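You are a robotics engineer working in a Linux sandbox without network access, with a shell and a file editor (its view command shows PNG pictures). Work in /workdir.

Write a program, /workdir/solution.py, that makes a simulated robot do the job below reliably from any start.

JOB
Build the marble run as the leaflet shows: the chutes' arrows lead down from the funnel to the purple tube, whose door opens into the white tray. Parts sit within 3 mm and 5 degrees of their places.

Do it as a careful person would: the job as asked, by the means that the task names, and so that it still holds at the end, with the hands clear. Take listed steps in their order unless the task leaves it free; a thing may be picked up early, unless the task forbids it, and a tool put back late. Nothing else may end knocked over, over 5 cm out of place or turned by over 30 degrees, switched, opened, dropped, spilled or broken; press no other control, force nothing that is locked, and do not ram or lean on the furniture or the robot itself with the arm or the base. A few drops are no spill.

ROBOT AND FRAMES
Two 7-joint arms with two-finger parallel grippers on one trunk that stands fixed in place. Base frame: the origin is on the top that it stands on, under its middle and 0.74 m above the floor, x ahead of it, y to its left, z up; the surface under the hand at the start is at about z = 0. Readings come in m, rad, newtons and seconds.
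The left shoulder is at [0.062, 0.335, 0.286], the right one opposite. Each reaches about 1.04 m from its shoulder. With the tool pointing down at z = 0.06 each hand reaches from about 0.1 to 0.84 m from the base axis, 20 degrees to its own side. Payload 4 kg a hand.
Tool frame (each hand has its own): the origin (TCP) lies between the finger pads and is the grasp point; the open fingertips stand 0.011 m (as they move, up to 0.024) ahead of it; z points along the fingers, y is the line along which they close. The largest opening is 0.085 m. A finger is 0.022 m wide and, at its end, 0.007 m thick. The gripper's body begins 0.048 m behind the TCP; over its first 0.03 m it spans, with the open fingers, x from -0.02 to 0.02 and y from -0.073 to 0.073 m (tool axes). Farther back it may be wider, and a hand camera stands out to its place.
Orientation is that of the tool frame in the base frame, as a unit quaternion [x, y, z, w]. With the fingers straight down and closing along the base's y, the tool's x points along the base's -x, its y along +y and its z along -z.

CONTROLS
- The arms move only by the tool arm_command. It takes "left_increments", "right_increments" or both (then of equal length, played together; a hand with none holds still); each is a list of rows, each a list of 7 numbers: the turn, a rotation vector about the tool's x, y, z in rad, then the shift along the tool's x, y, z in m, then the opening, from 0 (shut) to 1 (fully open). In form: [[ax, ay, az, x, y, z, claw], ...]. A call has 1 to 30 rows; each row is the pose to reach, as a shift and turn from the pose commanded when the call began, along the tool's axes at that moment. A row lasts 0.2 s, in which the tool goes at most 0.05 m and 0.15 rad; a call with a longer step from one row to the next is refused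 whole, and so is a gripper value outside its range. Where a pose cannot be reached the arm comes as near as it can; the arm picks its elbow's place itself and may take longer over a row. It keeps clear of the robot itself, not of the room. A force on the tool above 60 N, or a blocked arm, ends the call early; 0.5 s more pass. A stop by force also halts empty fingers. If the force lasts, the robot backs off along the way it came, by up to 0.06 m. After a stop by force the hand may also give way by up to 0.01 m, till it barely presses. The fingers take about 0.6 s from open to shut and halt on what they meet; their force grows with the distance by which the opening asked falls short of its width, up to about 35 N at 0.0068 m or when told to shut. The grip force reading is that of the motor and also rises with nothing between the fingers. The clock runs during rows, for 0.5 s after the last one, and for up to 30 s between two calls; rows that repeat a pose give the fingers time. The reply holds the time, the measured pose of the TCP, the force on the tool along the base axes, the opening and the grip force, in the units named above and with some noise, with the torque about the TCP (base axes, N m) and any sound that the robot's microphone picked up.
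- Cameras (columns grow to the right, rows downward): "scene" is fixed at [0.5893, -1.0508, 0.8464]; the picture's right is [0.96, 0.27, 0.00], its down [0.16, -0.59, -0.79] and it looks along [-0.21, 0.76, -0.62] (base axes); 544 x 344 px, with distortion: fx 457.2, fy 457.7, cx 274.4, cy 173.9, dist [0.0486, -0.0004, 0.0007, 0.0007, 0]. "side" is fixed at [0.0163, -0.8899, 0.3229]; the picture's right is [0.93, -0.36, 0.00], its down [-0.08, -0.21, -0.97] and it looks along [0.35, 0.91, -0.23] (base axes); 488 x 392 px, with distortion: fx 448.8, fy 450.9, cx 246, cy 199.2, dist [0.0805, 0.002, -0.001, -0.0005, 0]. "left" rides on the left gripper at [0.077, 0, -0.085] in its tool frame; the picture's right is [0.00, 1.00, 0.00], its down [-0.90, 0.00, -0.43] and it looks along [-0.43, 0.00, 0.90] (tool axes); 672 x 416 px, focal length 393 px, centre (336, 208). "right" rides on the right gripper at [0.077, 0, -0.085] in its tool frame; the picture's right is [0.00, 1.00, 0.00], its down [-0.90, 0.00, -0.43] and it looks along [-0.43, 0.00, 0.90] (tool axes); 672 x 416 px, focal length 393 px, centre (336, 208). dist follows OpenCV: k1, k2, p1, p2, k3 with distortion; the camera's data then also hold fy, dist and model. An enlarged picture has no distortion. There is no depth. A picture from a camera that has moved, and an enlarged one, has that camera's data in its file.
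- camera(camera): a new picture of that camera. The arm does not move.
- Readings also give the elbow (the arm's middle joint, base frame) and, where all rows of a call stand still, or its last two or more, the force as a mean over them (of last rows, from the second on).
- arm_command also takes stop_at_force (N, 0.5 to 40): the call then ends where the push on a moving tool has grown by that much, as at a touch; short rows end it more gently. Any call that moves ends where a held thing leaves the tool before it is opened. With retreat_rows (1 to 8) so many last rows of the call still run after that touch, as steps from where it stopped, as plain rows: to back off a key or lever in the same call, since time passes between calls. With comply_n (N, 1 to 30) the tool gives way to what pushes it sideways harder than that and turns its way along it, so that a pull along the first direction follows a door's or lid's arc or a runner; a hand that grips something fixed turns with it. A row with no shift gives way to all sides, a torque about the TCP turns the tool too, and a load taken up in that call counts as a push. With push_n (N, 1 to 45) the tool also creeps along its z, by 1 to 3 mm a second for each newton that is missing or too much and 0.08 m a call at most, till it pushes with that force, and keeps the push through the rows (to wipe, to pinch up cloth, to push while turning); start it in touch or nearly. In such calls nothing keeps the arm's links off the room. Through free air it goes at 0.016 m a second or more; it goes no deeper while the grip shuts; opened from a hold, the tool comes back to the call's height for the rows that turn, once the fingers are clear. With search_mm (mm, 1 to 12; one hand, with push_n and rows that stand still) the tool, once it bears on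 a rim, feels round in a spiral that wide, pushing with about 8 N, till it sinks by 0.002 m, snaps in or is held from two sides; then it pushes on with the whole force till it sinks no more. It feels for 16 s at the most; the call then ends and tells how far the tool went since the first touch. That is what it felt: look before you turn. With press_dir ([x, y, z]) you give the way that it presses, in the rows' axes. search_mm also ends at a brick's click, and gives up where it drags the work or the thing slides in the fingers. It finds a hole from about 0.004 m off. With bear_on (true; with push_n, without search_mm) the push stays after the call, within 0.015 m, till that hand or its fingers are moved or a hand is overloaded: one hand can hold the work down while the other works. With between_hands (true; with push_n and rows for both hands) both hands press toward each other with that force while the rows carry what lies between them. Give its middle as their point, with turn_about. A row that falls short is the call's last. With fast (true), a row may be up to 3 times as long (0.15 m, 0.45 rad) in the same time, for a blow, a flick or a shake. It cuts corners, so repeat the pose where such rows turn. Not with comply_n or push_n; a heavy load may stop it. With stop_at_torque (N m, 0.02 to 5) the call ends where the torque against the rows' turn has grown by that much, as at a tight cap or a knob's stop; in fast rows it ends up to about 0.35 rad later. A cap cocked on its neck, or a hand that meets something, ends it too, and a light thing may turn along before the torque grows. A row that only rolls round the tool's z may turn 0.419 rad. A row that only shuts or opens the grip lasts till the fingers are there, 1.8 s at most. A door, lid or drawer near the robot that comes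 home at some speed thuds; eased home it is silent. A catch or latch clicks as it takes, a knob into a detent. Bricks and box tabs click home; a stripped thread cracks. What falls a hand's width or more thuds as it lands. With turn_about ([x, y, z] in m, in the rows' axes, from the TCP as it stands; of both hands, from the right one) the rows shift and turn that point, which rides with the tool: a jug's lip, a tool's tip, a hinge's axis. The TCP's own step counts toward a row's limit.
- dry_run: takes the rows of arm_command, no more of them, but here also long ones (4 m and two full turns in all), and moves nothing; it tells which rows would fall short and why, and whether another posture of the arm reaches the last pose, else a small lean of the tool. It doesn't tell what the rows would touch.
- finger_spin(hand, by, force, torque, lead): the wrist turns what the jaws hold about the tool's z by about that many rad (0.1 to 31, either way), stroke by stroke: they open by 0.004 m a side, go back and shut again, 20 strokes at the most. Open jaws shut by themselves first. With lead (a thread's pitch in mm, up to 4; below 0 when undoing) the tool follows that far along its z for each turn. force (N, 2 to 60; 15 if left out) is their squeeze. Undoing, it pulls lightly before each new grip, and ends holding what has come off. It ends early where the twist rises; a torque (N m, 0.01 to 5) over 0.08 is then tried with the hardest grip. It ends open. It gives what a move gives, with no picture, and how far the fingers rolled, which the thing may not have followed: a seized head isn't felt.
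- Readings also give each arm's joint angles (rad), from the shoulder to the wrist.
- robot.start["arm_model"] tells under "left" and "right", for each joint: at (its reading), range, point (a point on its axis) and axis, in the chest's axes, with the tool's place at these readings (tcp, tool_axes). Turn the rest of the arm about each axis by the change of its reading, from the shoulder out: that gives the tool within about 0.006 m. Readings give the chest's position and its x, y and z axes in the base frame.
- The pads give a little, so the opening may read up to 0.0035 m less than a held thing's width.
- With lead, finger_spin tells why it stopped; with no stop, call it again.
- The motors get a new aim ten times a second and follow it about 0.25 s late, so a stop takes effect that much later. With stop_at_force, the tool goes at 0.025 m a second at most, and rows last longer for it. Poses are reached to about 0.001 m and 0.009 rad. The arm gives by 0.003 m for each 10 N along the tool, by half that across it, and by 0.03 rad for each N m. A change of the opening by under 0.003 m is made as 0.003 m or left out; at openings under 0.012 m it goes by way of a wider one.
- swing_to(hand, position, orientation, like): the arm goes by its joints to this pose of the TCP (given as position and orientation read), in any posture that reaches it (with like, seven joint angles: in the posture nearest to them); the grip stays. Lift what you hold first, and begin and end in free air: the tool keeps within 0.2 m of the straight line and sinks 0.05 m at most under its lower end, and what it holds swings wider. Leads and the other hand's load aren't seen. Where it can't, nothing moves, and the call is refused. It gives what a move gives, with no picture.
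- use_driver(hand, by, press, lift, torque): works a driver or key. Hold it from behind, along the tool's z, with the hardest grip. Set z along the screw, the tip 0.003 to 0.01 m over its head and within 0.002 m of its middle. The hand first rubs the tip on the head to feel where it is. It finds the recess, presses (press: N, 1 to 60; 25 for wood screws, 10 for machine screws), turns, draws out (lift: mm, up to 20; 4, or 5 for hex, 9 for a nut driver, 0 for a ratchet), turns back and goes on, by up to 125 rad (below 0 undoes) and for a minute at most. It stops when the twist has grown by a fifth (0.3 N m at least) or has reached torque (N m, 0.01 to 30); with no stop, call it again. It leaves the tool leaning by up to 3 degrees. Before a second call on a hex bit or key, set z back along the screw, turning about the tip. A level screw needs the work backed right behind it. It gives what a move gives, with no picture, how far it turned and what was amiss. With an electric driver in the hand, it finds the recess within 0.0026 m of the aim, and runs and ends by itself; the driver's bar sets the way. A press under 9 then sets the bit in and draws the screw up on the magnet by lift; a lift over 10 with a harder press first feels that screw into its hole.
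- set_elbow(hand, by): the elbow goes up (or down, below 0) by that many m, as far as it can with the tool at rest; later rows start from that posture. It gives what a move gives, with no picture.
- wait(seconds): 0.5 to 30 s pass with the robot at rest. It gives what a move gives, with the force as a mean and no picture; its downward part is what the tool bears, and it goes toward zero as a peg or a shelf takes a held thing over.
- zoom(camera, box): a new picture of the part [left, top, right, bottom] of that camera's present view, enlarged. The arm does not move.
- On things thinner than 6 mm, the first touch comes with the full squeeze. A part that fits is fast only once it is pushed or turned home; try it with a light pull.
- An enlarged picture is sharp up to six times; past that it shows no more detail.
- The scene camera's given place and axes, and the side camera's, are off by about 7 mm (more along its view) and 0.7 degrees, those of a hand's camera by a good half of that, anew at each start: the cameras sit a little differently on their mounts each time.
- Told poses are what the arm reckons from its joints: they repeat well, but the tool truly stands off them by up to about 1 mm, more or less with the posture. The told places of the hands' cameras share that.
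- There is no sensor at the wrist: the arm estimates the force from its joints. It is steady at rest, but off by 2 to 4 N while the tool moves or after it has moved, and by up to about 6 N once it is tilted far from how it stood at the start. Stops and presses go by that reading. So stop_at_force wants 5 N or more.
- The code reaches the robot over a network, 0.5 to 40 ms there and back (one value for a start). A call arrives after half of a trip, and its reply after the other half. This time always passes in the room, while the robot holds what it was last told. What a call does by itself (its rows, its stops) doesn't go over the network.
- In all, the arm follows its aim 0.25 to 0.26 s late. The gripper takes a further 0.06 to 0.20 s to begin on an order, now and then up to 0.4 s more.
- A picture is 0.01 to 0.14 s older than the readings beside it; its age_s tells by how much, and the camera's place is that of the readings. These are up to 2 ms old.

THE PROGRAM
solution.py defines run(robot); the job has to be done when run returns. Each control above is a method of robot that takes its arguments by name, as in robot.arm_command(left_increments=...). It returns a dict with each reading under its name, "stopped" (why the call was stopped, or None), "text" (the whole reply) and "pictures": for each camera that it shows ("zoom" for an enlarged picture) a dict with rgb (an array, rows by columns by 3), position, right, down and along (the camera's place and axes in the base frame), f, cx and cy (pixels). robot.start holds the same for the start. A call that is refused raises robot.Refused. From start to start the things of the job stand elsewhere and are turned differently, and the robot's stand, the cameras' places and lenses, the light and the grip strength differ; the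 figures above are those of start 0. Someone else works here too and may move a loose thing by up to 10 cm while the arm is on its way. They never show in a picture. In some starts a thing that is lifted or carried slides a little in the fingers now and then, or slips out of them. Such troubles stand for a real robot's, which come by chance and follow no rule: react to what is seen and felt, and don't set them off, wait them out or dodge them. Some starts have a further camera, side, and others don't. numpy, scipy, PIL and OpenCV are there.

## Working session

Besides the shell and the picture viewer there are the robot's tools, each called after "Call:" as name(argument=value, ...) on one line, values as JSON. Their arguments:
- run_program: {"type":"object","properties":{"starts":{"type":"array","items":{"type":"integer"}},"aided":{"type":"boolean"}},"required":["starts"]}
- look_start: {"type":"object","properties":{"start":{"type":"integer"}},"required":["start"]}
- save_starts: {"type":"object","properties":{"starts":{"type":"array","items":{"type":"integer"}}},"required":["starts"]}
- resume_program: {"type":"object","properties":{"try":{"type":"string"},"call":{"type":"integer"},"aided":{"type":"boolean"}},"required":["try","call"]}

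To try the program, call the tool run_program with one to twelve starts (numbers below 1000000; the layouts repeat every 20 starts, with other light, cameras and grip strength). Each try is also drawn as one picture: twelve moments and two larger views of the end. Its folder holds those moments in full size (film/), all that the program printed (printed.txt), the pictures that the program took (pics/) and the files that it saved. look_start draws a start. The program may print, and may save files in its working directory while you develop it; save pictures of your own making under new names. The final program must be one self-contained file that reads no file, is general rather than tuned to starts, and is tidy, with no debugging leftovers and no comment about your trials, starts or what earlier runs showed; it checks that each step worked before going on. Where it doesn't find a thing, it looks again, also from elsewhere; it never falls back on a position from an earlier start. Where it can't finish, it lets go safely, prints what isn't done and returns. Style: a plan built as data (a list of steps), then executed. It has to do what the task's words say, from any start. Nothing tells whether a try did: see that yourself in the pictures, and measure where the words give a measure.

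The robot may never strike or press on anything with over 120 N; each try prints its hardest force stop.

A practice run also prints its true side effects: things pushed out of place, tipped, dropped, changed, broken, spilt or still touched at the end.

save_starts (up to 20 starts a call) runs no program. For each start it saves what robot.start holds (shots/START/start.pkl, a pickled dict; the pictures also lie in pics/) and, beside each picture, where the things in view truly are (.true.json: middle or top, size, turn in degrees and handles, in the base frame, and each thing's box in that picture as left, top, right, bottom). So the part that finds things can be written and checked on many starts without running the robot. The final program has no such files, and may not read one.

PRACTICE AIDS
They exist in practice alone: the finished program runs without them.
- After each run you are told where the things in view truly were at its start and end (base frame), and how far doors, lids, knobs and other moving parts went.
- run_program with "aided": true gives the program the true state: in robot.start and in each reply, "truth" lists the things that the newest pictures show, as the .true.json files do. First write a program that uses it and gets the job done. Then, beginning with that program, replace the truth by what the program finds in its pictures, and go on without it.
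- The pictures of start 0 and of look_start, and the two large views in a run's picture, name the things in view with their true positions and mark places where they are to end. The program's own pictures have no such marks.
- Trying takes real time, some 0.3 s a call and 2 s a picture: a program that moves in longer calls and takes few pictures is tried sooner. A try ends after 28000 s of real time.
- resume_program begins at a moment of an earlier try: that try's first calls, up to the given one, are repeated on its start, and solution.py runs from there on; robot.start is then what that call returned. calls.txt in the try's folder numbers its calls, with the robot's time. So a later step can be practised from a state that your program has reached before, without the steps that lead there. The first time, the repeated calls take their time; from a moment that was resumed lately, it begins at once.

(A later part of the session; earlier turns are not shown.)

```bash
cd /workdir && cat src/c_vision.py src/d_arm.py
```

```text
# ---------------------------------------------------------------------------- pictures

CAMERA = pose(np.column_stack([Y, turn(Y, -0.4445) @ -X, turn(Y, -0.4445) @ Z]), (0.0768, 0, -0.0848))
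WIDEST = 0.085
TABLE_TINT = np.array([0.83, 1.0, 0.86], np.float32)
# Ranges of hue in degrees and of saturation, after the picture is balanced on the table.
COLOURS = {
    "yellow": [(39, 60, 0.58, 1), (32, 60, 0.78, 1)],
    "orange": [(12, 29, 0.68, 1), (12, 23, 0.4, 1)],
    "red": [(352, 371, 0.4, 1)],
    "pink": [(312, 351, 0.22, 0.72)],
    "purple": [(245, 295, 0.18, 1)],
    "blue": [(200, 240, 0.35, 1)],
    "teal": [(157, 196, 0.45, 1)],
    "green": [(115, 152, 0.36, 1)],
    "wooden": [(24, 42, 0.3, 0.68)],
    "table": [(105, 165, 0.1, 0.32)],
}


def fingertip(opening):
    """How far the fingertips stand ahead of the tool's origin."""
    return 0.0245 - 0.0135 * (opening / WIDEST) ** 3


def gripper_boxes(opening):
    """The fingers, their links, the gripper's body and what is mounted on it, in tool axes."""
    half, tip = opening / 2, fingertip(opening)
    finger = np.array([[(-0.011, half, tip - 0.038), (0.011, half + 0.0075, tip)],
                       [(-0.0075, half, tip - 0.04), (0.0075, half + 0.0135, tip - 0.006)],
                       [(-0.0135, half, tip - 0.055), (0.0135, half + 0.018, tip - 0.036)],
                       [(-0.0135, half, tip - 0.075), (0.0135, half + 0.035, tip - 0.043)],
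                       [(-0.02, 0, -0.102), (0.02, 0.07, -0.042)]])
    body = [[(-0.056, -0.014, -0.12), (-0.03, 0.014, -0.082)],
            [(0.04, -0.015, -0.125), (0.102, 0.015, -0.078)],
            [(-0.039, -0.039, -0.31), (0.039, 0.039, -0.1)],
            [(0.03, -0.047, -0.165), (0.082, 0.047, -0.137)]]
    return np.vstack([finger, np.sort(finger * (1, -1, 1), 1), body])


def balance(picture):
    """Gains that take a camera's colour cast away, judged by the table top."""
    pixels = picture["rgb"][::3, ::3].reshape(-1, 3).astype(np.float32)
    red, green, _ = (pixels / (pixels.sum(1, keepdims=True) + 1)).T
    table = pixels[(green > 0.35) & (green < 0.42) & (red > 0.25) & (green - red > 0.025) & (pixels[:, 1] > 70)]
    return TABLE_TINT / np.median(table / table[:, 1:2], 0) if len(table) > len(pixels) / 10 else 1.0


class Shot:
    """A picture of a hand camera, with the camera's corrected pose."""

    def __init__(self, picture, mount=np.eye(4), gains=1.0, opening=WIDEST):
        axes = Rotation.from_matrix(np.column_stack([picture[k] for k in ("right", "down", "along")]))
        self.told = pose(axes.as_matrix(), picture["position"])
        self.focal = float(picture["f"])
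        self.centre = np.array([picture["cx"], picture["cy"]]) - 0.5
        self.rgb = cv2.GaussianBlur(picture["rgb"].astype(np.float32) * np.float32(gains), (0, 0), 0.8)
        self.size = self.rgb.shape[:2]
        self.hsv = cv2.cvtColor(self.rgb, cv2.COLOR_RGB2HSV)
        self.opening, self.masks = opening, {}
        self.remount(mount)

    def remount(self, mount):
        self.pose = self.told @ mount
        self.eye = self.pose[:3, 3]
        self.tool = self.told @ inverse(CAMERA)
        self.fingers = gripper_boxes(self.opening)[:10] + np.array([[-1, 0, -1], [1, 0, 1]]) * 1.5 * MM
        hidden = self.fill([apply(self.tool, grid(*box.T).reshape(-1, 3)) for box in self.fingers])
        self.clear = ~grown(hidden, 3)

    def around(self, point, radius):
        """The part of the picture that shows everything within the radius of the point."""
        middle, half = self.project(point), 1.35 * radius * self.scale(point) + 8
        size = np.array(self.size[::-1])
        left, top = np.clip(middle - half, 0, size - 8).astype(int)
        right, bottom = np.clip(middle + half, 8, size).astype(int)
        part = copy.copy(self)
        part.rgb, part.hsv, part.clear = (v[top:bottom, left:right] for v in (self.rgb, self.hsv, self.clear))
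        part.centre, part.size, part.masks = self.centre - (left, top), part.clear.shape, {}
        return part

    def project(self, points):
        local = (points - self.eye) @ self.pose[:3, :3]
        return self.centre + self.focal * local[..., :2] / np.maximum(local[..., 2:], 0.005)

    def rays(self, pixels):
        flat = (np.asarray(pixels, float) - self.centre) / self.focal
        return unit(np.concatenate([flat, np.ones_like(flat[..., :1])], -1)) @ self.pose[:3, :3].T

    def on_level(self, pixels, z):
        rays = self.rays(pixels)
        return self.eye + rays * (z - self.eye[2]) / np.minimum(rays[..., 2:], -0.01)

    def scale(self, point):
        """Pixels per metre at that point."""
        return self.focal / max((point - self.eye) @ self.pose[:3, 2], 0.02)

    def fill(self, pieces):
        mask = np.zeros(self.size, np.uint8)
        for piece in pieces:
            outline = np.clip(self.project(piece) * 8, -1e5, 1e5).round().astype(np.int32)
            cv2.fillConvexPoly(mask, cv2.convexHull(outline), 1, shift=3)
        return mask > 0

    def silhouette(self, body):
        pieces = body.shape.pieces
        if body.form == "chute":
            pieces = pieces[:4] + [CHUTE.lines.reshape(-1, 3)]
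        return self.fill([apply(body.pose, piece) for piece in pieces])

    def mask(self, colour):
        if colour not in self.masks:
            hue, saturation, value = np.moveaxis(self.hsv, -1, 0)
            found = np.zeros(self.size, bool)
            for h0, h1, s0, s1 in COLOURS[colour]:
                found |= ((hue - h0) % 360 <= h1 - h0) & (saturation >= s0) & (saturation <= s1)
            self.masks[colour] = found & (value > 35 if colour == "table" else saturation * value > 9)
        return self.masks[colour]

    def sees(self, points):
        """Whether the points are in the picture and not behind the fingers."""
        pixels, back = self.project(points), inverse(self.tool)
        result = ((pixels > 2) & (pixels < np.array(self.size[::-1]) - 3)).all(-1)
        for box in self.fingers:
            result &= np.greater(*box_crossing(apply(back, points), apply(back, self.eye), *box))
        return result


def lookup(image, pixels, outside=0):
    column, row = np.moveaxis(np.rint(pixels).astype(int), -1, 0)
    inside = (column >= 0) & (column < image.shape[1]) & (row >= 0) & (row < image.shape[0])
    return np.where(inside, image[row * inside, column * inside], outside)


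def sample(image, pixels):
    return cv2.remap(image, np.ascontiguousarray(pixels, np.float32), None, cv2.INTER_LINEAR,
                     borderMode=cv2.BORDER_REPLICATE)


def grown(mask, radius):
    """The mask grown by so many pixels, or shrunk if the radius is negative."""
    disc = cv2.getStructuringElement(cv2.MORPH_ELLIPSE, (2 * max(1, round(abs(radius))) + 1,) * 2)
    return (cv2.dilate if radius > 0 else cv2.erode)(mask.astype(np.uint8), disc) > 0


# ---------------------------------------------------------------------------- fitting shapes to pictures

Fit = namedtuple("Fit", "body support")


def freedom(shifts=(), turns=()):
    """The ways in which a pose may be off, each as long as it may be off."""
    return np.array([[*v, 0, 0, 0] for v in shifts] + [[0, 0, 0, *v] for v in turns], float)


def visible_edges(shot, body, others):
    points, tangents = body.shape.edges(apply(inverse(body.pose), shot.eye))
    points, tangents = apply(body.pose, points), tangents @ body.pose[:3, :3].T
    keep = shot.sees(points) & ~body.hides(points, shot.eye)
    for other in others:
        keep[keep] = ~other.hides(points[keep], shot.eye, 0.5 * MM)
    points, tangents = points[keep], tangents[keep]
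    pixels = shot.project(points)
    along = unit(shot.project(points + tangents * 1e-4) - pixels)
    return points, pixels, along[:, ::-1] * (1, -1)


def flow(shot, points, pivot, ways):
    """How the points move in the picture for each of the ways."""
    motion = ways[:, None, :3] + np.cross(ways[:, None, 3:], points - pivot)
    return (shot.project(points + 0.01 * motion) - shot.project(points)) * 100


def displaced(body, twist):
    return body.moved(shifted(about(body.middle, turn(twist[3:], 1)), twist[:3]))


def edge_field(shot, colour):
    """Edges of that colour as complex numbers: strength up to 1, and twice the direction."""
    across, down = (cv2.Sobel(shot.rgb, cv2.CV_32F, i, 1 - i) / 8 for i in (1, 0))
    xx, yy, xy = (across * across).sum(2), (down * down).sum(2), (across * down).sum(2)
    field = np.dstack([xx - yy, 2 * xy]) / (xx + yy + (2 + 0.04 * shot.hsv[..., 2]) ** 2)[..., None]
    return field * grown(shot.mask(colour), 12 if colour == "wooden" else 3)[..., None]


def search(shot, body, ways, others):
    """The pose within the ways whose edges best lie on the picture's, from coarse to fine."""
    shot = shot.around(body.middle, body.shape.reach + length(np.abs(ways[:, :3]).sum(0)))
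    points, pixels, normals = (v[::1 + len(v) // 200] for v in visible_edges(shot, body, others))
    if len(points) < 20:
        return body
    field = edge_field(shot, body.colour)
    motion = flow(shot, points, body.middle, ways)
    direction = np.conj((normals @ (1, 1j)) ** 2)
    spans = length(motion).mean(1)
    finest = max(1.0, 0.35 * MM * shot.scale(body.middle))
    blur = max(finest, spans.max() / 8)
    dice = np.random.default_rng(0)
    trials = np.vstack([np.zeros(len(ways)), dice.uniform(-1, 1, (250 * len(ways), len(ways)))])
    for _ in range(5):
        soft = cv2.GaussianBlur(field, (0, 0), blur) @ np.array([1, 1j], np.complex64)
        scores = (lookup(soft, pixels + np.tensordot(trials, motion, 1)) * direction).real.sum(1)
        best = trials[np.argsort(-scores)[:10]]
        scatter = dice.normal(size=(20 * len(ways), 10, len(ways))) * np.minimum(blur / spans, 0.4)
        trials = np.clip(np.vstack([best, *(best + scatter * 0.8)]), -1.1, 1.1)
        blur = max(finest, blur * 0.55)
    return displaced(body, best[0] @ ways)


def nearest_edges(shot, body, ways, others):
    """For each edge point: how far off the picture's edge is, its strength, and what the ways do to it."""
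    points, pixels, normals = visible_edges(shot, body, others)
    if not len(points):
        return np.zeros((0, 2 + len(ways)))
    slack = max(1.2, 0.4 * MM * shot.scale(body.middle))
    offsets = np.linspace(-2.5, 2.5, 31)
    lines = pixels[:, None] + slack * offsets[:, None] * normals[:, None]
    along = normals[:, ::-1] * (1, -1)
    step = sum(sign * sample(shot.rgb, lines + (sign * 0.8 * normals + aside * along)[:, None])
               for sign in (-1, 1) for aside in (-1.5, 0, 1.5))
    strength = length(step) / 3 / (4 + 0.06 * lookup(shot.hsv[..., 2], pixels))[:, None]
    before, here, after = strength[:, :-2], strength[:, 1:-1], strength[:, 2:]
    peaks = here * (here >= before) * (here > after)
    at = (np.arange(len(points)), np.argmax(peaks * np.exp(-offsets[1:-1] ** 2 / 3), 1))
    bend = np.minimum(before[at] - 2 * here[at] + after[at], -1e-6)
    miss = offsets[1:-1][at[1]] + np.clip((before[at] - after[at]) / bend, -1, 1) / 12
    slopes = (flow(shot, points, body.middle, ways) * normals).sum(2).T / slack
    return np.column_stack([miss, peaks[at], slopes])


def refine(shot, body, ways, others=()):
    """Least squares on the nearest edges. The support is the share of edges that were found."""
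    support, total = 0.0, np.zeros(len(ways))
    for _ in range(3):
        edges = nearest_edges(shot, body, ways, others)
        if len(edges) < 20:
            return Fit(body, 0.0)
        miss, strength, slopes = edges[:, 0], edges[:, 1], edges[:, 2:]
        change = np.zeros(len(ways))
        for _ in range(6):
            weights = strength ** 2 / (strength ** 2 + 1.5) / (8 + 32 * (miss - slopes @ change) ** 2)
            change = np.linalg.solve((slopes.T * weights) @ slopes + np.eye(len(ways)),
                                     (slopes.T * weights) @ miss - total)
        body, total = displaced(body, change @ ways), total + change
        support = np.mean((strength > 0.55) & (np.abs(miss - slopes @ change) < 1))
    return Fit(body, float(support))


def fit(shot, body, ways, others=()):
    return refine(shot, search(shot, body, ways, others), ways, others)


# ---------------------------------------------------------------------------- the arms

UPPER_ARM, FOREARM, HAND = 0.4208, 0.3143, 0.3095
JOINT_LOW = np.array([-3.05, -0.45, -3.05, 0.25, -1.9, 0.2, -3.05])
JOINT_HIGH = np.array([3.05, 2.2, 3.05, 2.53, 1.9, 2.04, 3.05])
DOWN = np.diag([1.0, -1.0, -1.0])
ROW_TIME, ROW_TURN, MOST_ROWS = 0.2, 0.13, 30


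class Trouble(Exception):
    """Something did not go as planned."""


def pointing(yaw, tilt=0.0):
    """Tool axes with the camera on the side that yaw heads for. Tilt raises that side."""
    return turn(Z, yaw) @ turn(Y, -tilt) @ DOWN


@functools.lru_cache
def gripper_points(opening):
    return np.vstack([grid(*(np.linspace(a, b, min(5, 2 + int((b - a) / 0.009))) for a, b in box.T)).reshape(-1, 3)
                      for box in gripper_boxes(opening)])


class Arm:
    def __init__(self, robot, side):
        self.robot, self.side = robot, side
        self.sign = 1 if side == "left" else -1
        self.shoulder = np.add(robot.start["chest position"], (0.06, 0.33 * self.sign, 0))
        self.mount, self.gains, self.claw = np.eye(4), None, 1.0
        self.load, self.load_width = None, 0.0  # the part in the hand, in tool axes
        self.read(robot.start)

    @property
    def holding(self):
        return self.load is not None and abs(self.width - self.load_width) < 0.0045

    @property
    def carried(self):
        return [self.load.moved(self.pose)] if self.load else []

    def call(self, control, **arguments):
        try:
            return getattr(self.robot, control)(**arguments)
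        except self.robot.Refused as refusal:
            raise Trouble(f"{control} was refused: {refusal}") from refusal

    def read(self, reply):
        def reading(name):
            return np.array(reply[f"{self.side}_{name}"])
        self.pose = pose(Rotation.from_quat(reading("orientation")).as_matrix(), reading("position"))
        self.joints, self.width = reading("joint angles"), float(reading("gripper_width"))
        self.force = reading("mean force" if f"{self.side}_mean force" in reply else "force")
        return reply.get("stopped")

    def wrist(self, tools):
        return tools[..., :3, 3] - HAND * tools[..., :3, 2] - self.shoulder

    def posture(self, tools):
        """The joint angles for these tool poses with the elbow at its highest."""
        wrist = self.wrist(tools)
        way, out = np.arctan2(wrist[..., 1], wrist[..., 0]), length(wrist[..., :2])
        cosine = (length(wrist) ** 2 - UPPER_ARM ** 2 - FOREARM ** 2) / (2 * UPPER_ARM * FOREARM)
        bend = np.arccos(np.clip(cosine, -1, 1))
        lean = np.arctan2(out, wrist[..., 2]) - np.arctan2(np.sin(bend), UPPER_ARM / FOREARM + np.cos(bend))
        level = unit(wrist * (1, 1, 0))
        forearm = np.sin(lean + bend)[..., None] * level + np.cos(lean + bend)[..., None] * Z
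        hinge = np.cross(Z, level)
        rest = np.stack([np.cross(hinge, forearm), hinge, forearm], -2) @ tools[..., :3, :3]
        return np.stack([-self.sign * way, lean, 0 * way, bend,
                         self.sign * np.arctan2(rest[..., 1, 2], rest[..., 0, 2]),
                         np.arccos(np.clip(rest[..., 2, 2], -1, 1)),
                         self.sign * np.arctan2(-rest[..., 2, 1], rest[..., 2, 0])], -1)

    def leeway(self, tools):
        """How far the joints stay from the ends of their working ranges."""
        joints = self.posture(tools)
        return np.minimum(joints - JOINT_LOW, JOINT_HIGH - joints).min(-1)

    def polar(self, tool):
        """A pose as the wrist's heading and distance, the tool's height, its roll and its lean."""
        wrist, pointer = self.wrist(tool), tool[:3, 2]
        lean = unit(np.cross(-Z, pointer)) * angle_between(-Z, pointer)
        yaw = heading(turn(lean, -1) @ tool[:3, 0])
        return np.r_[heading(wrist), length(wrist[:2]), tool[2, 3], wrap(yaw - heading(wrist)), turn(Z, -yaw) @ lean]

    def arc(self, target, turning):
        """Poses on the way round the shoulder to the target. The hand turns within the given shares of the way."""
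        shares = np.tile(np.linspace(0, 1, 25)[:, None], 7)
        shares[:, 3:] = np.interp(shares[:, 3:], turning, (0, 1))
        tools = []
        for way, out, height, roll, *lean in (1 - shares) * self.polar(self.pose) + shares * self.polar(target):
            axes = turn(Z, way + roll) @ turn(lean, 1) @ DOWN
            place = self.shoulder + turn(Z, way) @ X * out + HAND * axes[:, 2]
            tools.append(pose(axes, (*place[:2], height)))
        return np.array(tools)

    def command(self, tools, **options):
        rows = [[*rotation_vector(step).tolist(), *step[:3, 3].tolist(), self.claw]
                for step in inverse(self.pose) @ np.array(tools)]
        return self.read(self.call("arm_command", **{f"{self.side}_increments": rows}, **options))

    def move(self, *targets, speed=0.2, rest=0, **options):
        """Goes through the targets. Returns why it stopped early, or None."""
        way = np.array([self.pose, *targets])
        turns = Rotation.from_matrix(way[:, :3, :3])
        rows = np.maximum(length(np.diff(way[:, :3, 3], axis=0)) / (speed * ROW_TIME),
                          (turns[:-1].inv() * turns[1:]).magnitude() / ROW_TURN)
        marks = np.r_[0, np.cumsum(rows + 1e-6)]
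        times = np.linspace(0, marks[-1], int(np.ceil(marks[-1])) + 1)[1:]
        places = np.stack([np.interp(times, marks, way[:, i, 3]) for i in range(3)], 1)
        tools = [pose(*both) for both in zip(Slerp(marks, turns)(times).as_matrix(), places)]
        while tools:
            rolled = np.abs(self.posture(np.array(tools))[:, 6] - self.posture(self.pose)[6]) > 1.7
            count = min(MOST_ROWS - rest, np.argmax(np.r_[rolled, True]) + 1)
            part, tools = tools[:count], tools[count:]
            stopped = self.command(part + part[-1:] * (0 if tools else rest), **options)
            if stopped:
                return stopped
            if tools:
                self.raise_elbow()
        return None

    def swing(self, tool):
        self.read(self.call("swing_to", hand=self.side, position=tool[:3, 3].tolist(),
                            orientation=Rotation.from_matrix(tool[:3, :3]).as_quat().tolist(),
                            like=self.posture(tool).tolist()))

    def raise_elbow(self):
        """Rows let the elbow wander sideways; this puts it back."""
        with contextlib.suppress(Trouble):
            if abs(self.joints[4] - self.posture(self.pose)[4]) > 0.2:
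                self.read(self.call("set_elbow", hand=self.side, by=0.15))
            if abs(self.joints[2]) > 0.8:
                self.swing(self.pose)

    def grip(self, opening):
        self.claw = float(np.clip(opening / WIDEST, 0, 1))
        self.command([self.pose] * 2)

    def look(self, at=None):
        """A picture of the hand's camera, enlarged on the given points if there are any."""
        if at is None:
            picture = self.call("camera", camera=self.side)["pictures"][self.side]
        else:
            lens = self.robot.start["pictures"][self.side]
            size = np.array(lens["rgb"].shape[1::-1])
            local = apply(inverse(self.pose @ CAMERA @ self.mount), at)
            pixels = np.clip(size / 2 + lens["f"] * local[:, :2] / np.maximum(local[:, 2:], 0.01), 0, size)
            half = size / 2 * max((np.ptp(pixels, axis=0) / size).max(), 0.2)
            middle = np.clip((pixels.min(0) + pixels.max(0)) / 2, half, size - half)
            box = np.r_[middle - half, middle + half].round().astype(int).tolist()
            picture = self.call("zoom", camera=self.side, box=box)["pictures"]["zoom"]
        if self.gains is None:
            self.gains = balance(picture)
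        return Shot(picture, self.mount, self.gains, self.width)
```

```bash
cd /workdir && cat src/e_find.py src/f_bench.py
```

```text
# ---------------------------------------------------------------------------- finding things

# The turns about its x at which a part can rest on a flat top.
RESTS = {"tube": (0, np.pi / 2, np.pi), "roof": (0, 1.13, np.pi / 2, 2.33),
         "funnel": (0, 1.06, np.pi / 2, np.pi), "chute": (0, np.pi / 2, -np.pi / 2, np.pi)}
YAWS = np.linspace(-np.pi, np.pi, 24, endpoint=False)
PART_COLOURS = sorted({step.kind.split()[0] for step in PLAN})
# Mark goes up to 1, turned tells that the arrow or door was seen, detail is in pixels a mm.
Sighting = namedtuple("Sighting", "body mark turned detail")


def resting(kind, roll, yaw, place):
    """A part that rests on the level of the place, with its middle over it."""
    body = Body(kind, pose(turn(Z, yaw) @ turn(X, roll)))
    foot = (*body.middle[:2], apply(body.pose, body.shape.corners)[:, 2].min())
    return body.moved(pose(place=np.subtract(place, foot)))


def ground_under(point, base):
    on_plate = (np.abs(apply(inverse(base.pose), point)[:2]) < PLATE_HALF).all()
    return np.array([*point[:2], PLATE_TOP if on_plate else 0.0])


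def find_plate(shots):
    """The pose of the base to a few mm, from a map of where the table looks wooden; or None."""
    cell = 0.004
    places = grid(np.arange(-0.05, 0.75, cell), np.arange(-0.6, 0.6, cell), [PLATE_TOP])[:, :, 0]
    votes = np.array([lookup((1.0 * shot.mask("wooden") - shot.mask("table")) * shot.clear, shot.project(places))
                      for shot in shots])
    wood = (votes.sum(0) / np.maximum(np.abs(votes).sum(0), 1)).astype(np.float32)
    around = grid(*[np.arange(-38, 39) * cell] * 2, [0])[:, :, 0]
    best = (0.45, None)
    for yaw in np.arange(0, np.pi, 0.04):
        beyond = (np.abs(around @ turn(Z, yaw))[..., :2] - PLATE_HALF).max(-1)
        pattern = np.clip(-beyond / cell, -1, 1) * (beyond < 0.016)
        scores = cv2.filter2D(wood, -1, pattern / np.abs(pattern).sum(), borderType=cv2.BORDER_CONSTANT)
        if scores.max() > best[0]:
            best = scores.max(), pose(turn(Z, yaw), places.reshape(-1, 3)[scores.argmax()] * (1, 1, 0))
    return best[1]


def agreement(shot, body, coloured):
    """Near 1 where the colour fills the body's outline and ends there."""
    inside = shot.silhouette(body)
    pixel = MM * shot.scale(body.middle)
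    border = grown(inside, 2 + 3 * pixel) & ~grown(inside, 1 + 0.5 * pixel) & shot.clear
    inside &= shot.clear
    if not inside.any() or not border.any():
        return 0.0
    covered = np.any([shot.mask(colour) for colour in PART_COLOURS], 0) & ~coloured
    in_view = shot.sees(apply(body.pose, body.shape.corners)).mean()
    return ((coloured + 0.6 * covered)[inside].mean() - coloured[border].mean()) * min(1, 0.3 + in_view)


def door_found(shot, tube):
    """The purple tube turned to where one sees out through its door; or None."""
    mouth = apply(tube.pose, np.vstack([circle(r * MM, TUBE.height, 4 * r) for r in range(2, 15, 2)]))
    mouth = mouth[shot.sees(mouth)]
    hue = lookup(shot.hsv[..., 0], shot.project(mouth))
    bright = lookup(shot.rgb[..., 1], shot.project(mouth)) > 30
    through = bright & (hue > 15) & (hue < 200)
    beyond = mouth + 0.08 * unit(mouth - shot.eye)
    turned = [tube.spun(yaw) for yaw in np.arange(0, 2 * np.pi, 0.06)]
    open_rays = [~body.hides(beyond, shot.eye, 0) for body in turned]
    overlap = [(rays & through).sum() / ((rays | through).sum() + 12) for rays in open_rays]
    return turned[np.argmax(overlap)] if max(overlap) > 0.4 else None


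def arrow_found(shot, chute):
    """The chute turned to where its white arrows point; or None."""
    x, across = grid(np.arange(-30, 31, 2) * MM, np.arange(-7, 8) * MM).reshape(-1, 2).T
    arrow = np.abs(across) < np.where(x < 0.004, 0.0027 * (x > -0.028), (0.028 - x) * 0.32)
    faces = [np.stack([x, across, 0.014 + SLOPE * x], 1)]
    faces += [np.stack([x, 0 * x + y, 0.0205 + SLOPE * x + across], 1) for y in (-0.013, 0.013)]
    fits = []
    for yaw in (0, np.pi):
        body = chute.spun(yaw)
        eye = unit(apply(inverse(body.pose), shot.eye))
        points = apply(body.pose, np.vstack(faces))
        seen = np.repeat([eye[2] > 0.3, eye[1] < -0.35, eye[1] > 0.35], len(x))
        seen &= shot.sees(points) & ~body.hides(points, shot.eye)
        if seen.sum() < 100:
            return None
        pale = -sample(shot.hsv, shot.project(points[seen])[None])[0, :, 1]
        drawn = np.tile(arrow, 3)[seen]
        fits.append(Fit(body, unit(pale - pale.mean()) @ unit(drawn - drawn.mean())))
    worse, better = sorted(fits, key=lambda found: found.support)
    return better.body if better.support > max(0.5, worse.support + 0.1) else None


def best_placed(shot, bodies, evidence, blob):
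    """Shifts each body to where its outline covers most evidence, and gives the best two."""
    left, top, width, height = cv2.boundingRect(blob.astype(np.uint8))
    ranked = []
    for body in bodies:
        outline = shot.silhouette(body).astype(np.uint8)
        x, y, w, h = cv2.boundingRect(outline)
        if w:
            padded = cv2.copyMakeBorder(evidence, h // 2, h, w // 2, w, cv2.BORDER_CONSTANT)
            scores = cv2.matchTemplate(padded[top:top + height + h, left:left + width + w],
                                       outline[y:y + h, x:x + w].astype(np.float32), cv2.TM_CCORR)
            _, score, _, at = cv2.minMaxLoc(scores)
            pixel = shot.project(body.middle) + at + (left - w // 2 - x, top - h // 2 - y)
            ranked.append(Fit(body.moved(pose(place=shot.on_level(pixel, body.middle[2]) - body.middle)), score))
    return [found.body for found in sorted(ranked, key=lambda found: -found.support)[:2]]


def colour_patches(shot, colour, built):
    """Where loose things of that colour are, without holes and specks."""
    coloured = ndimage.binary_fill_holes(grown(grown(shot.mask(colour), 2), -2))
    for body in built:
        if body.colour == colour:
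            coloured &= ~grown(shot.silhouette(body), min(12, 3 * MM * shot.scale(body.middle)))
    return grown(grown(coloured, -1), 1)


def sight(shot, kind, seed, base, explained):
    """The resting pose that best explains the patch of colour at the seed; or None."""
    colour, form = kind.split()
    coloured = colour_patches(shot, colour, explained) & shot.clear
    labels, count = ndimage.label(coloured)
    if not count:
        return None
    pixels = np.argwhere(coloured)
    blob = labels == labels[tuple(pixels[length(pixels[:, ::-1] - shot.project(seed)).argmin()])]
    ground = shot.mask("table") | shot.silhouette(base)
    if ground[grown(blob, 3 + 6 * MM * shot.scale(seed)) & ~blob].sum() < 0.08 * blob.sum():
        return None
    evidence = (coloured - (0.4 + 0.6 * ground) * (~coloured & ~shot.mask(colour) & shot.clear)).astype(np.float32)
    best = Fit(None, 0.5)
    for roll in RESTS[form]:
        yaws = YAWS[:12] if form == "chute" else YAWS if 0 < roll < np.pi else [0]
        ways = freedom([X * 0.006, Y * 0.006], [Z * 0.2] if len(yaws) > 1 else [])
        bodies = [resting(kind, roll, yaw, ground_under(seed, base)) for yaw in yaws]
        for body in best_placed(shot, bodies, evidence, blob):
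            body, support = fit(shot, body, ways)
            mark = 0.6 * agreement(shot, body, coloured) + 0.4 * support - 0.03 * (roll != 0)
            best = max(best, Fit(body, mark), key=lambda found: found.support)
        if best.support > 0.88:
            break
    if best.body is None:
        return None
    turned = arrow_found(shot, best.body) if form == "chute" else \
        door_found(shot, best.body) if best.body.shape is EXIT else best.body
    return Sighting(turned or best.body, best.support, turned is not None, shot.scale(seed) * MM)


def detect(shot, kind, base, built):
    """The loose parts of this kind in the picture, standing or lying."""
    colour, form = kind.split()
    unexplained, result = colour_patches(shot, colour, built) & shot.clear, []
    for _ in range(20):
        labels, count = ndimage.label(unexplained)
        if not count:
            break
        blob = labels == 1 + np.bincount(labels.ravel())[1:].argmax()
        seed = shot.on_level(np.argwhere(blob).mean(0)[::-1], 0.022)
        pixel = MM * shot.scale(seed)
        if seed[0] > -0.01 and pixel > 0.4 and blob.sum() > (1200 if form == "chute" else 450) * pixel ** 2:
            found = sight(shot.around(seed, SHAPES[form].reach + 0.05), kind, seed, base,
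                          built + [other.body for other in result])
            if found:
                result.append(found)
                blob &= grown(shot.silhouette(found.body), 3 * pixel)
        unexplained &= ~blob
    return result


def gone(shot, body):
    """Whether the picture shows bare table or wood where the body was."""
    inside = shot.silhouette(body) & shot.clear
    if not inside.any() or shot.sees(apply(body.pose, body.shape.corners)).mean() < 0.4:
        return False
    bare = (shot.mask("table") | shot.mask("wooden")) & ~colour_patches(shot, body.colour, [])
    return bare[inside].mean() > 0.5


def distinct(sightings):
    """The best sightings first, without those that repeat or overlap a better one."""
    kept = []
    for new in sorted(sightings, key=lambda s: -s.mark - 0.1 * s.turned - 0.12 * np.log(min(s.detail, 2))):
        if all(min(old.body.distance(new.body.middle), new.body.distance(old.body.middle)) > 0.01 for old in kept):
            kept.append(new)
    return kept


# ---------------------------------------------------------------------------- the table and moving over it

CARRY = 0.115  # clears what stands about on the table
MIDDLE = np.array([0.33, 0.0])  # where both hands reach well
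ACROSS = np.arange(-0.8, 0.8, 0.01)
# Views as x, distance to the arm's own side, z and tilt.
SURVEY = [(0.44, 0.26, 0.40, 0.2), (0.42, 0.04, 0.40, 0.3), (0.34, 0.15, 0.36, -0.1)]
WIDER_SURVEY = [(0.40, 0.50, 0.38, 0.2), (0.32, 0.38, 0.34, -0.1), (0.50, 0.14, 0.40, 0.4), (0.28, 0.0, 0.34, 0.0)]
# Views of the sockets as the tool's roll, its height over them and its shift to the side.
CALIBRATION = [(0, 0.2, 0.0), (-1.2, 0.13, -0.06), (-2.4, 0.13, 0.05), (2.4, 0.13, -0.05), (1.2, 0.13, 0.06)]


class Bench:
    """The two arms and what they know about the table."""

    def __init__(self, robot):
        self.robot = robot
        self.arms = [Arm(robot, "left"), Arm(robot, "right")]
        self.room, self.depths = {arm: 0.43 for arm in self.arms}, np.full(len(ACROSS), 0.45)
        self.base, self.done, self.tower_top, self.shots = None, [], 0.0, []
        self.sightings = {step.kind: [] for step in PLAN}

    def other(self, arm):
        return self.arms[arm is self.arms[0]]

    def goal(self, step):
        ends = np.array([(*SOCKETS[column], SOCKET_TOP - SPIGOT + LEVEL * step.level) for column in step.columns])
        facing = ends[1] - ends[0] if len(ends) == 2 else -Y
        return Body(step.kind, self.base.pose @ pose(turn(Z, heading(facing)), ends.mean(0)))

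    @property
    def built(self):
        return [self.goal(step) for step in self.done]

    @property
    def wanted(self):
        held = Counter(arm.load.kind for arm in self.arms if arm.load)
        return Counter(step.kind for step in PLAN if step not in self.done) - held

    def neighbours(self, body):
        """All loose parts but this one."""
        return [other for sightings in self.sightings.values() for other, *_ in sightings
                if other.kind != body.kind or other.distance(body.middle) > 0.01]

    def beside_tower(self, points):
        """Distance from the tower as seen from above."""
        if not self.tower_top:
            return np.ones(points.shape[:-1])
        columns = apply(self.base.pose, BASE.axes)[:, :2]
        return np.min([segment_distance(points[..., :2], *pair)
                       for pair in itertools.combinations(columns, 2)], 0) - TUBE.radius

    def surroundings(self, points):
        """Distance from the robot's own posts, the leaflet on its stand and the walls."""
        x, y, z = np.moveaxis(points, -1, 0)
        gaps = [np.hypot(np.maximum(x + 0.4 * np.maximum(z - 0.08, 0), 0), y) - 0.055,
                np.minimum(np.interp(y, ACROSS, self.depths) + 0.55 * z, self.depths.min() + 0.17) - x]
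        for arm in self.arms:
            gaps += [length(points[..., :2] - arm.shoulder[:2]) - 0.055, self.room[arm] - 0.01 - arm.sign * y]
        return np.min(gaps, 0)

    def clearance(self, points, bodies=()):
        """How near points that come from above get to the surroundings, the base, the tower and the bodies."""
        gaps = np.minimum(self.surroundings(points), 0.03)
        for body in [self.base, *self.built, *bodies]:
            lifted = np.maximum(points, (-1, -1, body.middle[2]))
            near = length(lifted - body.middle) < body.shape.reach + gaps
            if near.any():
                gaps[near] = np.minimum(gaps[near], body.distance(lifted[near]))
        return gaps

    def doubt(self, points):
        """0 for points that were seen in front of bare table, 1 for those only seen in front of something."""
        free, seen = np.zeros((2,) + points.shape[:-1], bool)
        for shot in self.shots:
            pixels = shot.project(points)
            free |= lookup(shot.mask("table"), pixels, False)
            seen |= lookup(shot.clear, pixels, False)
        free |= (np.abs(apply(inverse(self.base.pose), points)[..., :2]) < PLATE_HALF).all(-1)
        return np.where(free, 0, np.where(seen, 1, 0.1))

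    def strain(self, arm, tools):
        """What speaks against the arm being at these poses; infinite where it can't be there."""
        joints, leeway, other = arm.posture(tools), arm.leeway(tools), self.other(arm)
        elbow = arm.sign * arm.shoulder[1] - UPPER_ARM * np.sin(joints[..., 1]) * np.sin(joints[..., 0])
        wrist = arm.shoulder + arm.wrist(tools)
        hand = np.stack([tools[..., :2, 3], wrist[..., :2]])
        column, parked = other.shoulder[:2], self.parking(other)[:2, 3] - (0.03, 0)
        apart = np.min([length(hand - parked) - 0.18,
                        np.maximum(segment_distance(hand, column, parked) - 0.18, 0.56 - wrist[..., 2])], (0, 1))
        apart = np.min([apart, self.surroundings(wrist) - 0.07, self.room[arm] - 0.08 - elbow], 0)
        possible = (leeway > 0.05) & (apart > 0) & (np.abs(joints[..., 0]) < 1.9)
        costs = [0.6 - 2 * leeway, 0.9 - joints[..., 3], -joints[..., 1], 1 - apart / 0.05]
        return np.where(possible, np.maximum(costs, 0).sum(0), np.inf)

    def parking(self, arm):
        return pose(pointing(0, 0.2), (0.42, arm.sign * min(0.52, self.room[arm] - 0.17), 0.40))

    def parked(self, arm):
        return length((arm.pose - self.parking(arm))[:3, 3]) < 0.01

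    def travel(self, arm, target):
        """Parks the other arm, and goes up, over all that is in the way and down to the target."""
        other = self.other(arm)
        if not self.parked(other):
            self.fly(other, self.parking(other))
        self.fly(arm, target)

    def flight(self, arm, target):
        """The clearest of several ways to the target, raised over the table and the tower."""
        points = np.vstack([gripper_points(round(arm.width, 3))]
                           + [apply(inverse(arm.pose) @ body.pose, body.shape.corners) for body in arm.carried])
        flights = []
        for detour, turning in itertools.product((0, 0.4), ((0, 1), (0, 0.5), (0.5, 1), (0.3, 0.7))):
            tools = arm.arc(target, turning)
            tools[:, :2, 3] += detour * np.hanning(len(tools))[:, None] * (MIDDLE - tools[:, :2, 3])
            swept = np.array([apply(tool, points) for tool in tools])
            floor = np.where(self.beside_tower(swept) < 0.025, max(CARRY, self.tower_top + 0.024), CARRY)
            needed = tools[:, 2, 3] + np.maximum((floor - swept[..., 2]).max(1), 0)
            needed = np.minimum(np.maximum.accumulate(needed), np.maximum.accumulate(needed[::-1])[::-1])
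            rise = ndimage.maximum_filter1d(needed, 3) - tools[:, 2, 3]
            tools[:, 2, 3] += rise
            gaps = self.surroundings(swept + rise[:, None, None] * Z).min(1)
            risk = np.maximum(1 - gaps / 0.025, 0) ** 2 + np.maximum(1 - arm.leeway(tools) / 0.1, 0) ** 2
            flights.append((risk.sum() + detour + 0.5 * (1 - np.ptp(turning)), tools))
            if not risk.any():
                break
        return min(flights, key=lambda flight: flight[0])[1]

    def fly(self, arm, target):
        for _ in range(3):
            stopped = arm.move(*self.flight(arm, target), target, rest=1)
            if stopped:
                raise Trouble(f"the {arm.side} arm stopped on its way: {stopped}")
            arm.raise_elbow()
            miss = inverse(arm.pose) @ target
            if length(miss[:3, 3]) < 0.005 and length(rotation_vector(miss)) < 0.04:
                return
        raise Trouble(f"the {arm.side} arm did not get where it was sent")

    def wake(self):
        """Brings both arms up and into the posture that all later moves start from."""
        for arm in self.arms:
            x, y, _ = arm.pose[:3, 3]
            arm.move(pose(arm.pose[:3, :3], (min(x, 0.44), y, 0.40)))
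        for arm in self.arms:
            try:
                arm.swing(self.parking(arm))
            except Trouble:
                arm.raise_elbow()
                self.fly(arm, self.parking(arm))

    def pictures(self, views):
        """Pictures from these views, first with the arm that is already out."""
        for arm in sorted(self.arms, key=self.parked):
            for x, aside, z, tilt in views:
                self.travel(arm, pose(pointing(0, tilt), (x, arm.sign * min(aside, self.room[arm] - 0.17), z)))
                yield arm, arm.look()

    def measure_room(self, shots):
        """How far the bare table reaches to each side, and ahead up to the leaflet."""
        ahead = np.arange(0.05, 0.75, 0.01)
        places = grid(ahead, ACROSS, [0])[:, :, 0]
        bare, seen = np.sum([[lookup(mask & shot.clear, shot.project(places))
                              for mask in (grown(shot.mask("table"), -2), True)] for shot in shots], 0)
        strips = bare[ahead < 0.55].sum(0) > 5 + 0.2 * seen[ahead < 0.55].sum(0)
        self.room = {arm: (arm.sign * ACROSS[strips]).max(initial=0.43) for arm in self.arms}
        farthest = np.where(bare, ahead[:, None], 0.45).max(0)
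        leaflet = np.percentile(farthest[np.abs(ACROSS - 0.05) < 0.35], 25)
        self.depths = np.maximum(ndimage.minimum_filter1d(farthest, 5), leaflet)

    def locate_base(self, shots):
        plate = find_plate(shots)
        if plate is None:
            return False
        ways = freedom([X * 0.014, Y * 0.014, Z * 0.004], [Z * 0.06])
        rankings = []
        for body in (Body("wooden base", plate).spun(yaw) for yaw in (0, np.pi)):
            best_shots = sorted(shots, key=lambda shot: -shot.sees(apply(body.pose, BASE.corners)).mean())[:3]
            tower = [part.moved(body.pose @ inverse(self.base.pose)) for part in self.built]
            fits = [fit(shot, body, ways, tower) for shot in best_shots]
            rankings.append(sorted(fits, key=lambda found: -found.support))
        found = max(rankings, key=lambda fits: sum(support for _, support in fits))[0]
        if found.support > 0.45:
            self.base = found.body.moved(pose(place=-Z * found.body.pose[2, 3]))
        return found.support > 0.45

    def socket_rays(self, arm):
        """Looks at the sockets from all round. Gives told camera poses, sockets and rays in camera axes."""
        middle = apply(self.base.pose, BASE.axes.mean(0) + Z * SOCKET_TOP)
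        outward = unit((middle - arm.shoulder) * (1, 1, 0))
        area = apply(self.base.pose, np.vstack([circle(0.035, SOCKET_TOP, 12) + axis for axis in BASE.axes]))
        for roll, height, aside in CALIBRATION:
            axes = pointing(heading(outward) + roll)
            pushes = np.linspace(-0.12, 0.12, 25)
            tools = np.array([pose(axes, middle + axes @ (0, aside, -height) + outward * push) for push in pushes])
            self.travel(arm, tools[np.argmin(self.strain(arm, tools) + 10 * np.abs(pushes))])
            shot = arm.look(area)
            base = fit(shot, self.base, freedom([X * 0.02, Y * 0.02, Z * 0.01], [Z * 0.06])).body
            for axis in BASE.axes:
                socket = Body("wooden socket", base.pose @ pose(place=axis))
                socket, support = fit(shot, socket, freedom([X * 0.002, Y * 0.002]))
                if support > 0.6 and shot.sees(apply(socket.pose, SOCKET.corners)).mean() > 0.8:
                    ray = apply(inverse(shot.pose), apply(socket.pose, Z * SOCKET_TOP))
                    yield shot.told, axis + Z * SOCKET_TOP, unit(ray)

    def calibrate(self, arm):
        """Finds how the camera sits on its mount, together with the base's exact place."""
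        rays = list(self.socket_rays(arm))

        def unpack(values):
            return (pose(turn(values[3:6], 1), values[:3]),
                    self.base.pose @ pose(turn(Z, values[8]), (*values[6:8], 0)))

        def misses(values):
            mount, base = unpack(values)
            gaps = [np.cross(apply(inverse(told @ mount) @ base, socket), ray) / MM for told, socket, ray in rays]
            return np.concatenate(gaps + [values[:6] * 40, values[6:]])

        solved = least_squares(misses, np.zeros(9), loss="soft_l1", f_scale=0.4)
        if len(rays) < 9 or np.abs(solved.fun[:-9]).max() > 1.5:
            raise Trouble(f"the views of the sockets from the {arm.side} hand do not agree")
        arm.mount, self.base.pose = unpack(solved.x)

    def absorb(self, shot):
        """Updates the loose parts from the picture, and gives those that it shows."""
        self.shots = self.shots[:6] + self.shots[6:][-9:] + [shot]
        wanted, fresh = self.wanted, []
        for kind, known in self.sightings.items():
            found = detect(shot, kind, self.base, self.built) if wanted[kind] else []
            kept = [old._replace(mark=old.mark - 0.004) for old in known if not gone(shot, old.body)]
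            self.sightings[kind] = distinct(found + kept)[:wanted[kind]]
            fresh += found
        return fresh

    def get_bearings(self):
        views = list(self.pictures(SURVEY))
        self.measure_room([shot for _, shot in views])
        if not self.locate_base([shot for _, shot in views]):
            views += self.pictures(WIDER_SURVEY)
            if not self.locate_base([shot for _, shot in views]):
                raise Trouble("the base is not to be seen")
        for arm in self.arms[::-1]:
            self.calibrate(arm)
        for arm, shot in views:
            shot.remount(arm.mount)
            self.absorb(shot)

    def forget(self, body):
        self.sightings[body.kind] = [sighting for sighting in self.sightings[body.kind]
                                     if length(sighting.body.middle - body.middle) > 0.025]

    def account_for(self, kind):
        """Looks over the table until it is known where all loose parts of this kind are."""
        if len(self.sightings[kind]) >= self.wanted[kind]:
            return
        for _, shot in itertools.chain(self.pictures(SURVEY), self.pictures(WIDER_SURVEY)):
            self.absorb(shot)
            if sum(sighting.mark > 0.68 for sighting in self.sightings[kind]) >= self.wanted[kind]:
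                return
        if not self.sightings[kind]:
            raise Trouble(f"no {kind} is to be seen")

    def lookout(self, first, point, yaw):
        """An arm and a pose from which it has a close, slanting view of the point, about from that side."""
        options = grid([0, -0.4, 0.4, -0.9, 0.9, -1.6, 1.6, 3.1], [0, -0.15, 0.15, -0.3, 0.3, -0.5],
                       [0, -0.03, 0.04, 0.08], [0, 0.05, 0.1, 0.16]).reshape(-1, 4)
        spot = np.array([*point[:2], CARRY + 0.025])
        tools = np.array([pose(pointing(yaw + more, tilt), spot + turn(Z, yaw + more) @ (0.03 + ahead, 0, up))
                          for more, tilt, ahead, up in options])
        for arm in (first, self.other(first)):
            costs = np.abs(options) @ (1, 2, 10, 8) + self.strain(arm, tools)
            for index in np.argsort(costs)[:np.isfinite(costs).sum()]:
                if self.clearance(apply(tools[index], gripper_points(WIDEST))).min() > 0.018:
                    return arm, tools[index]
        raise Trouble("no hand can get a close look at the part")
```

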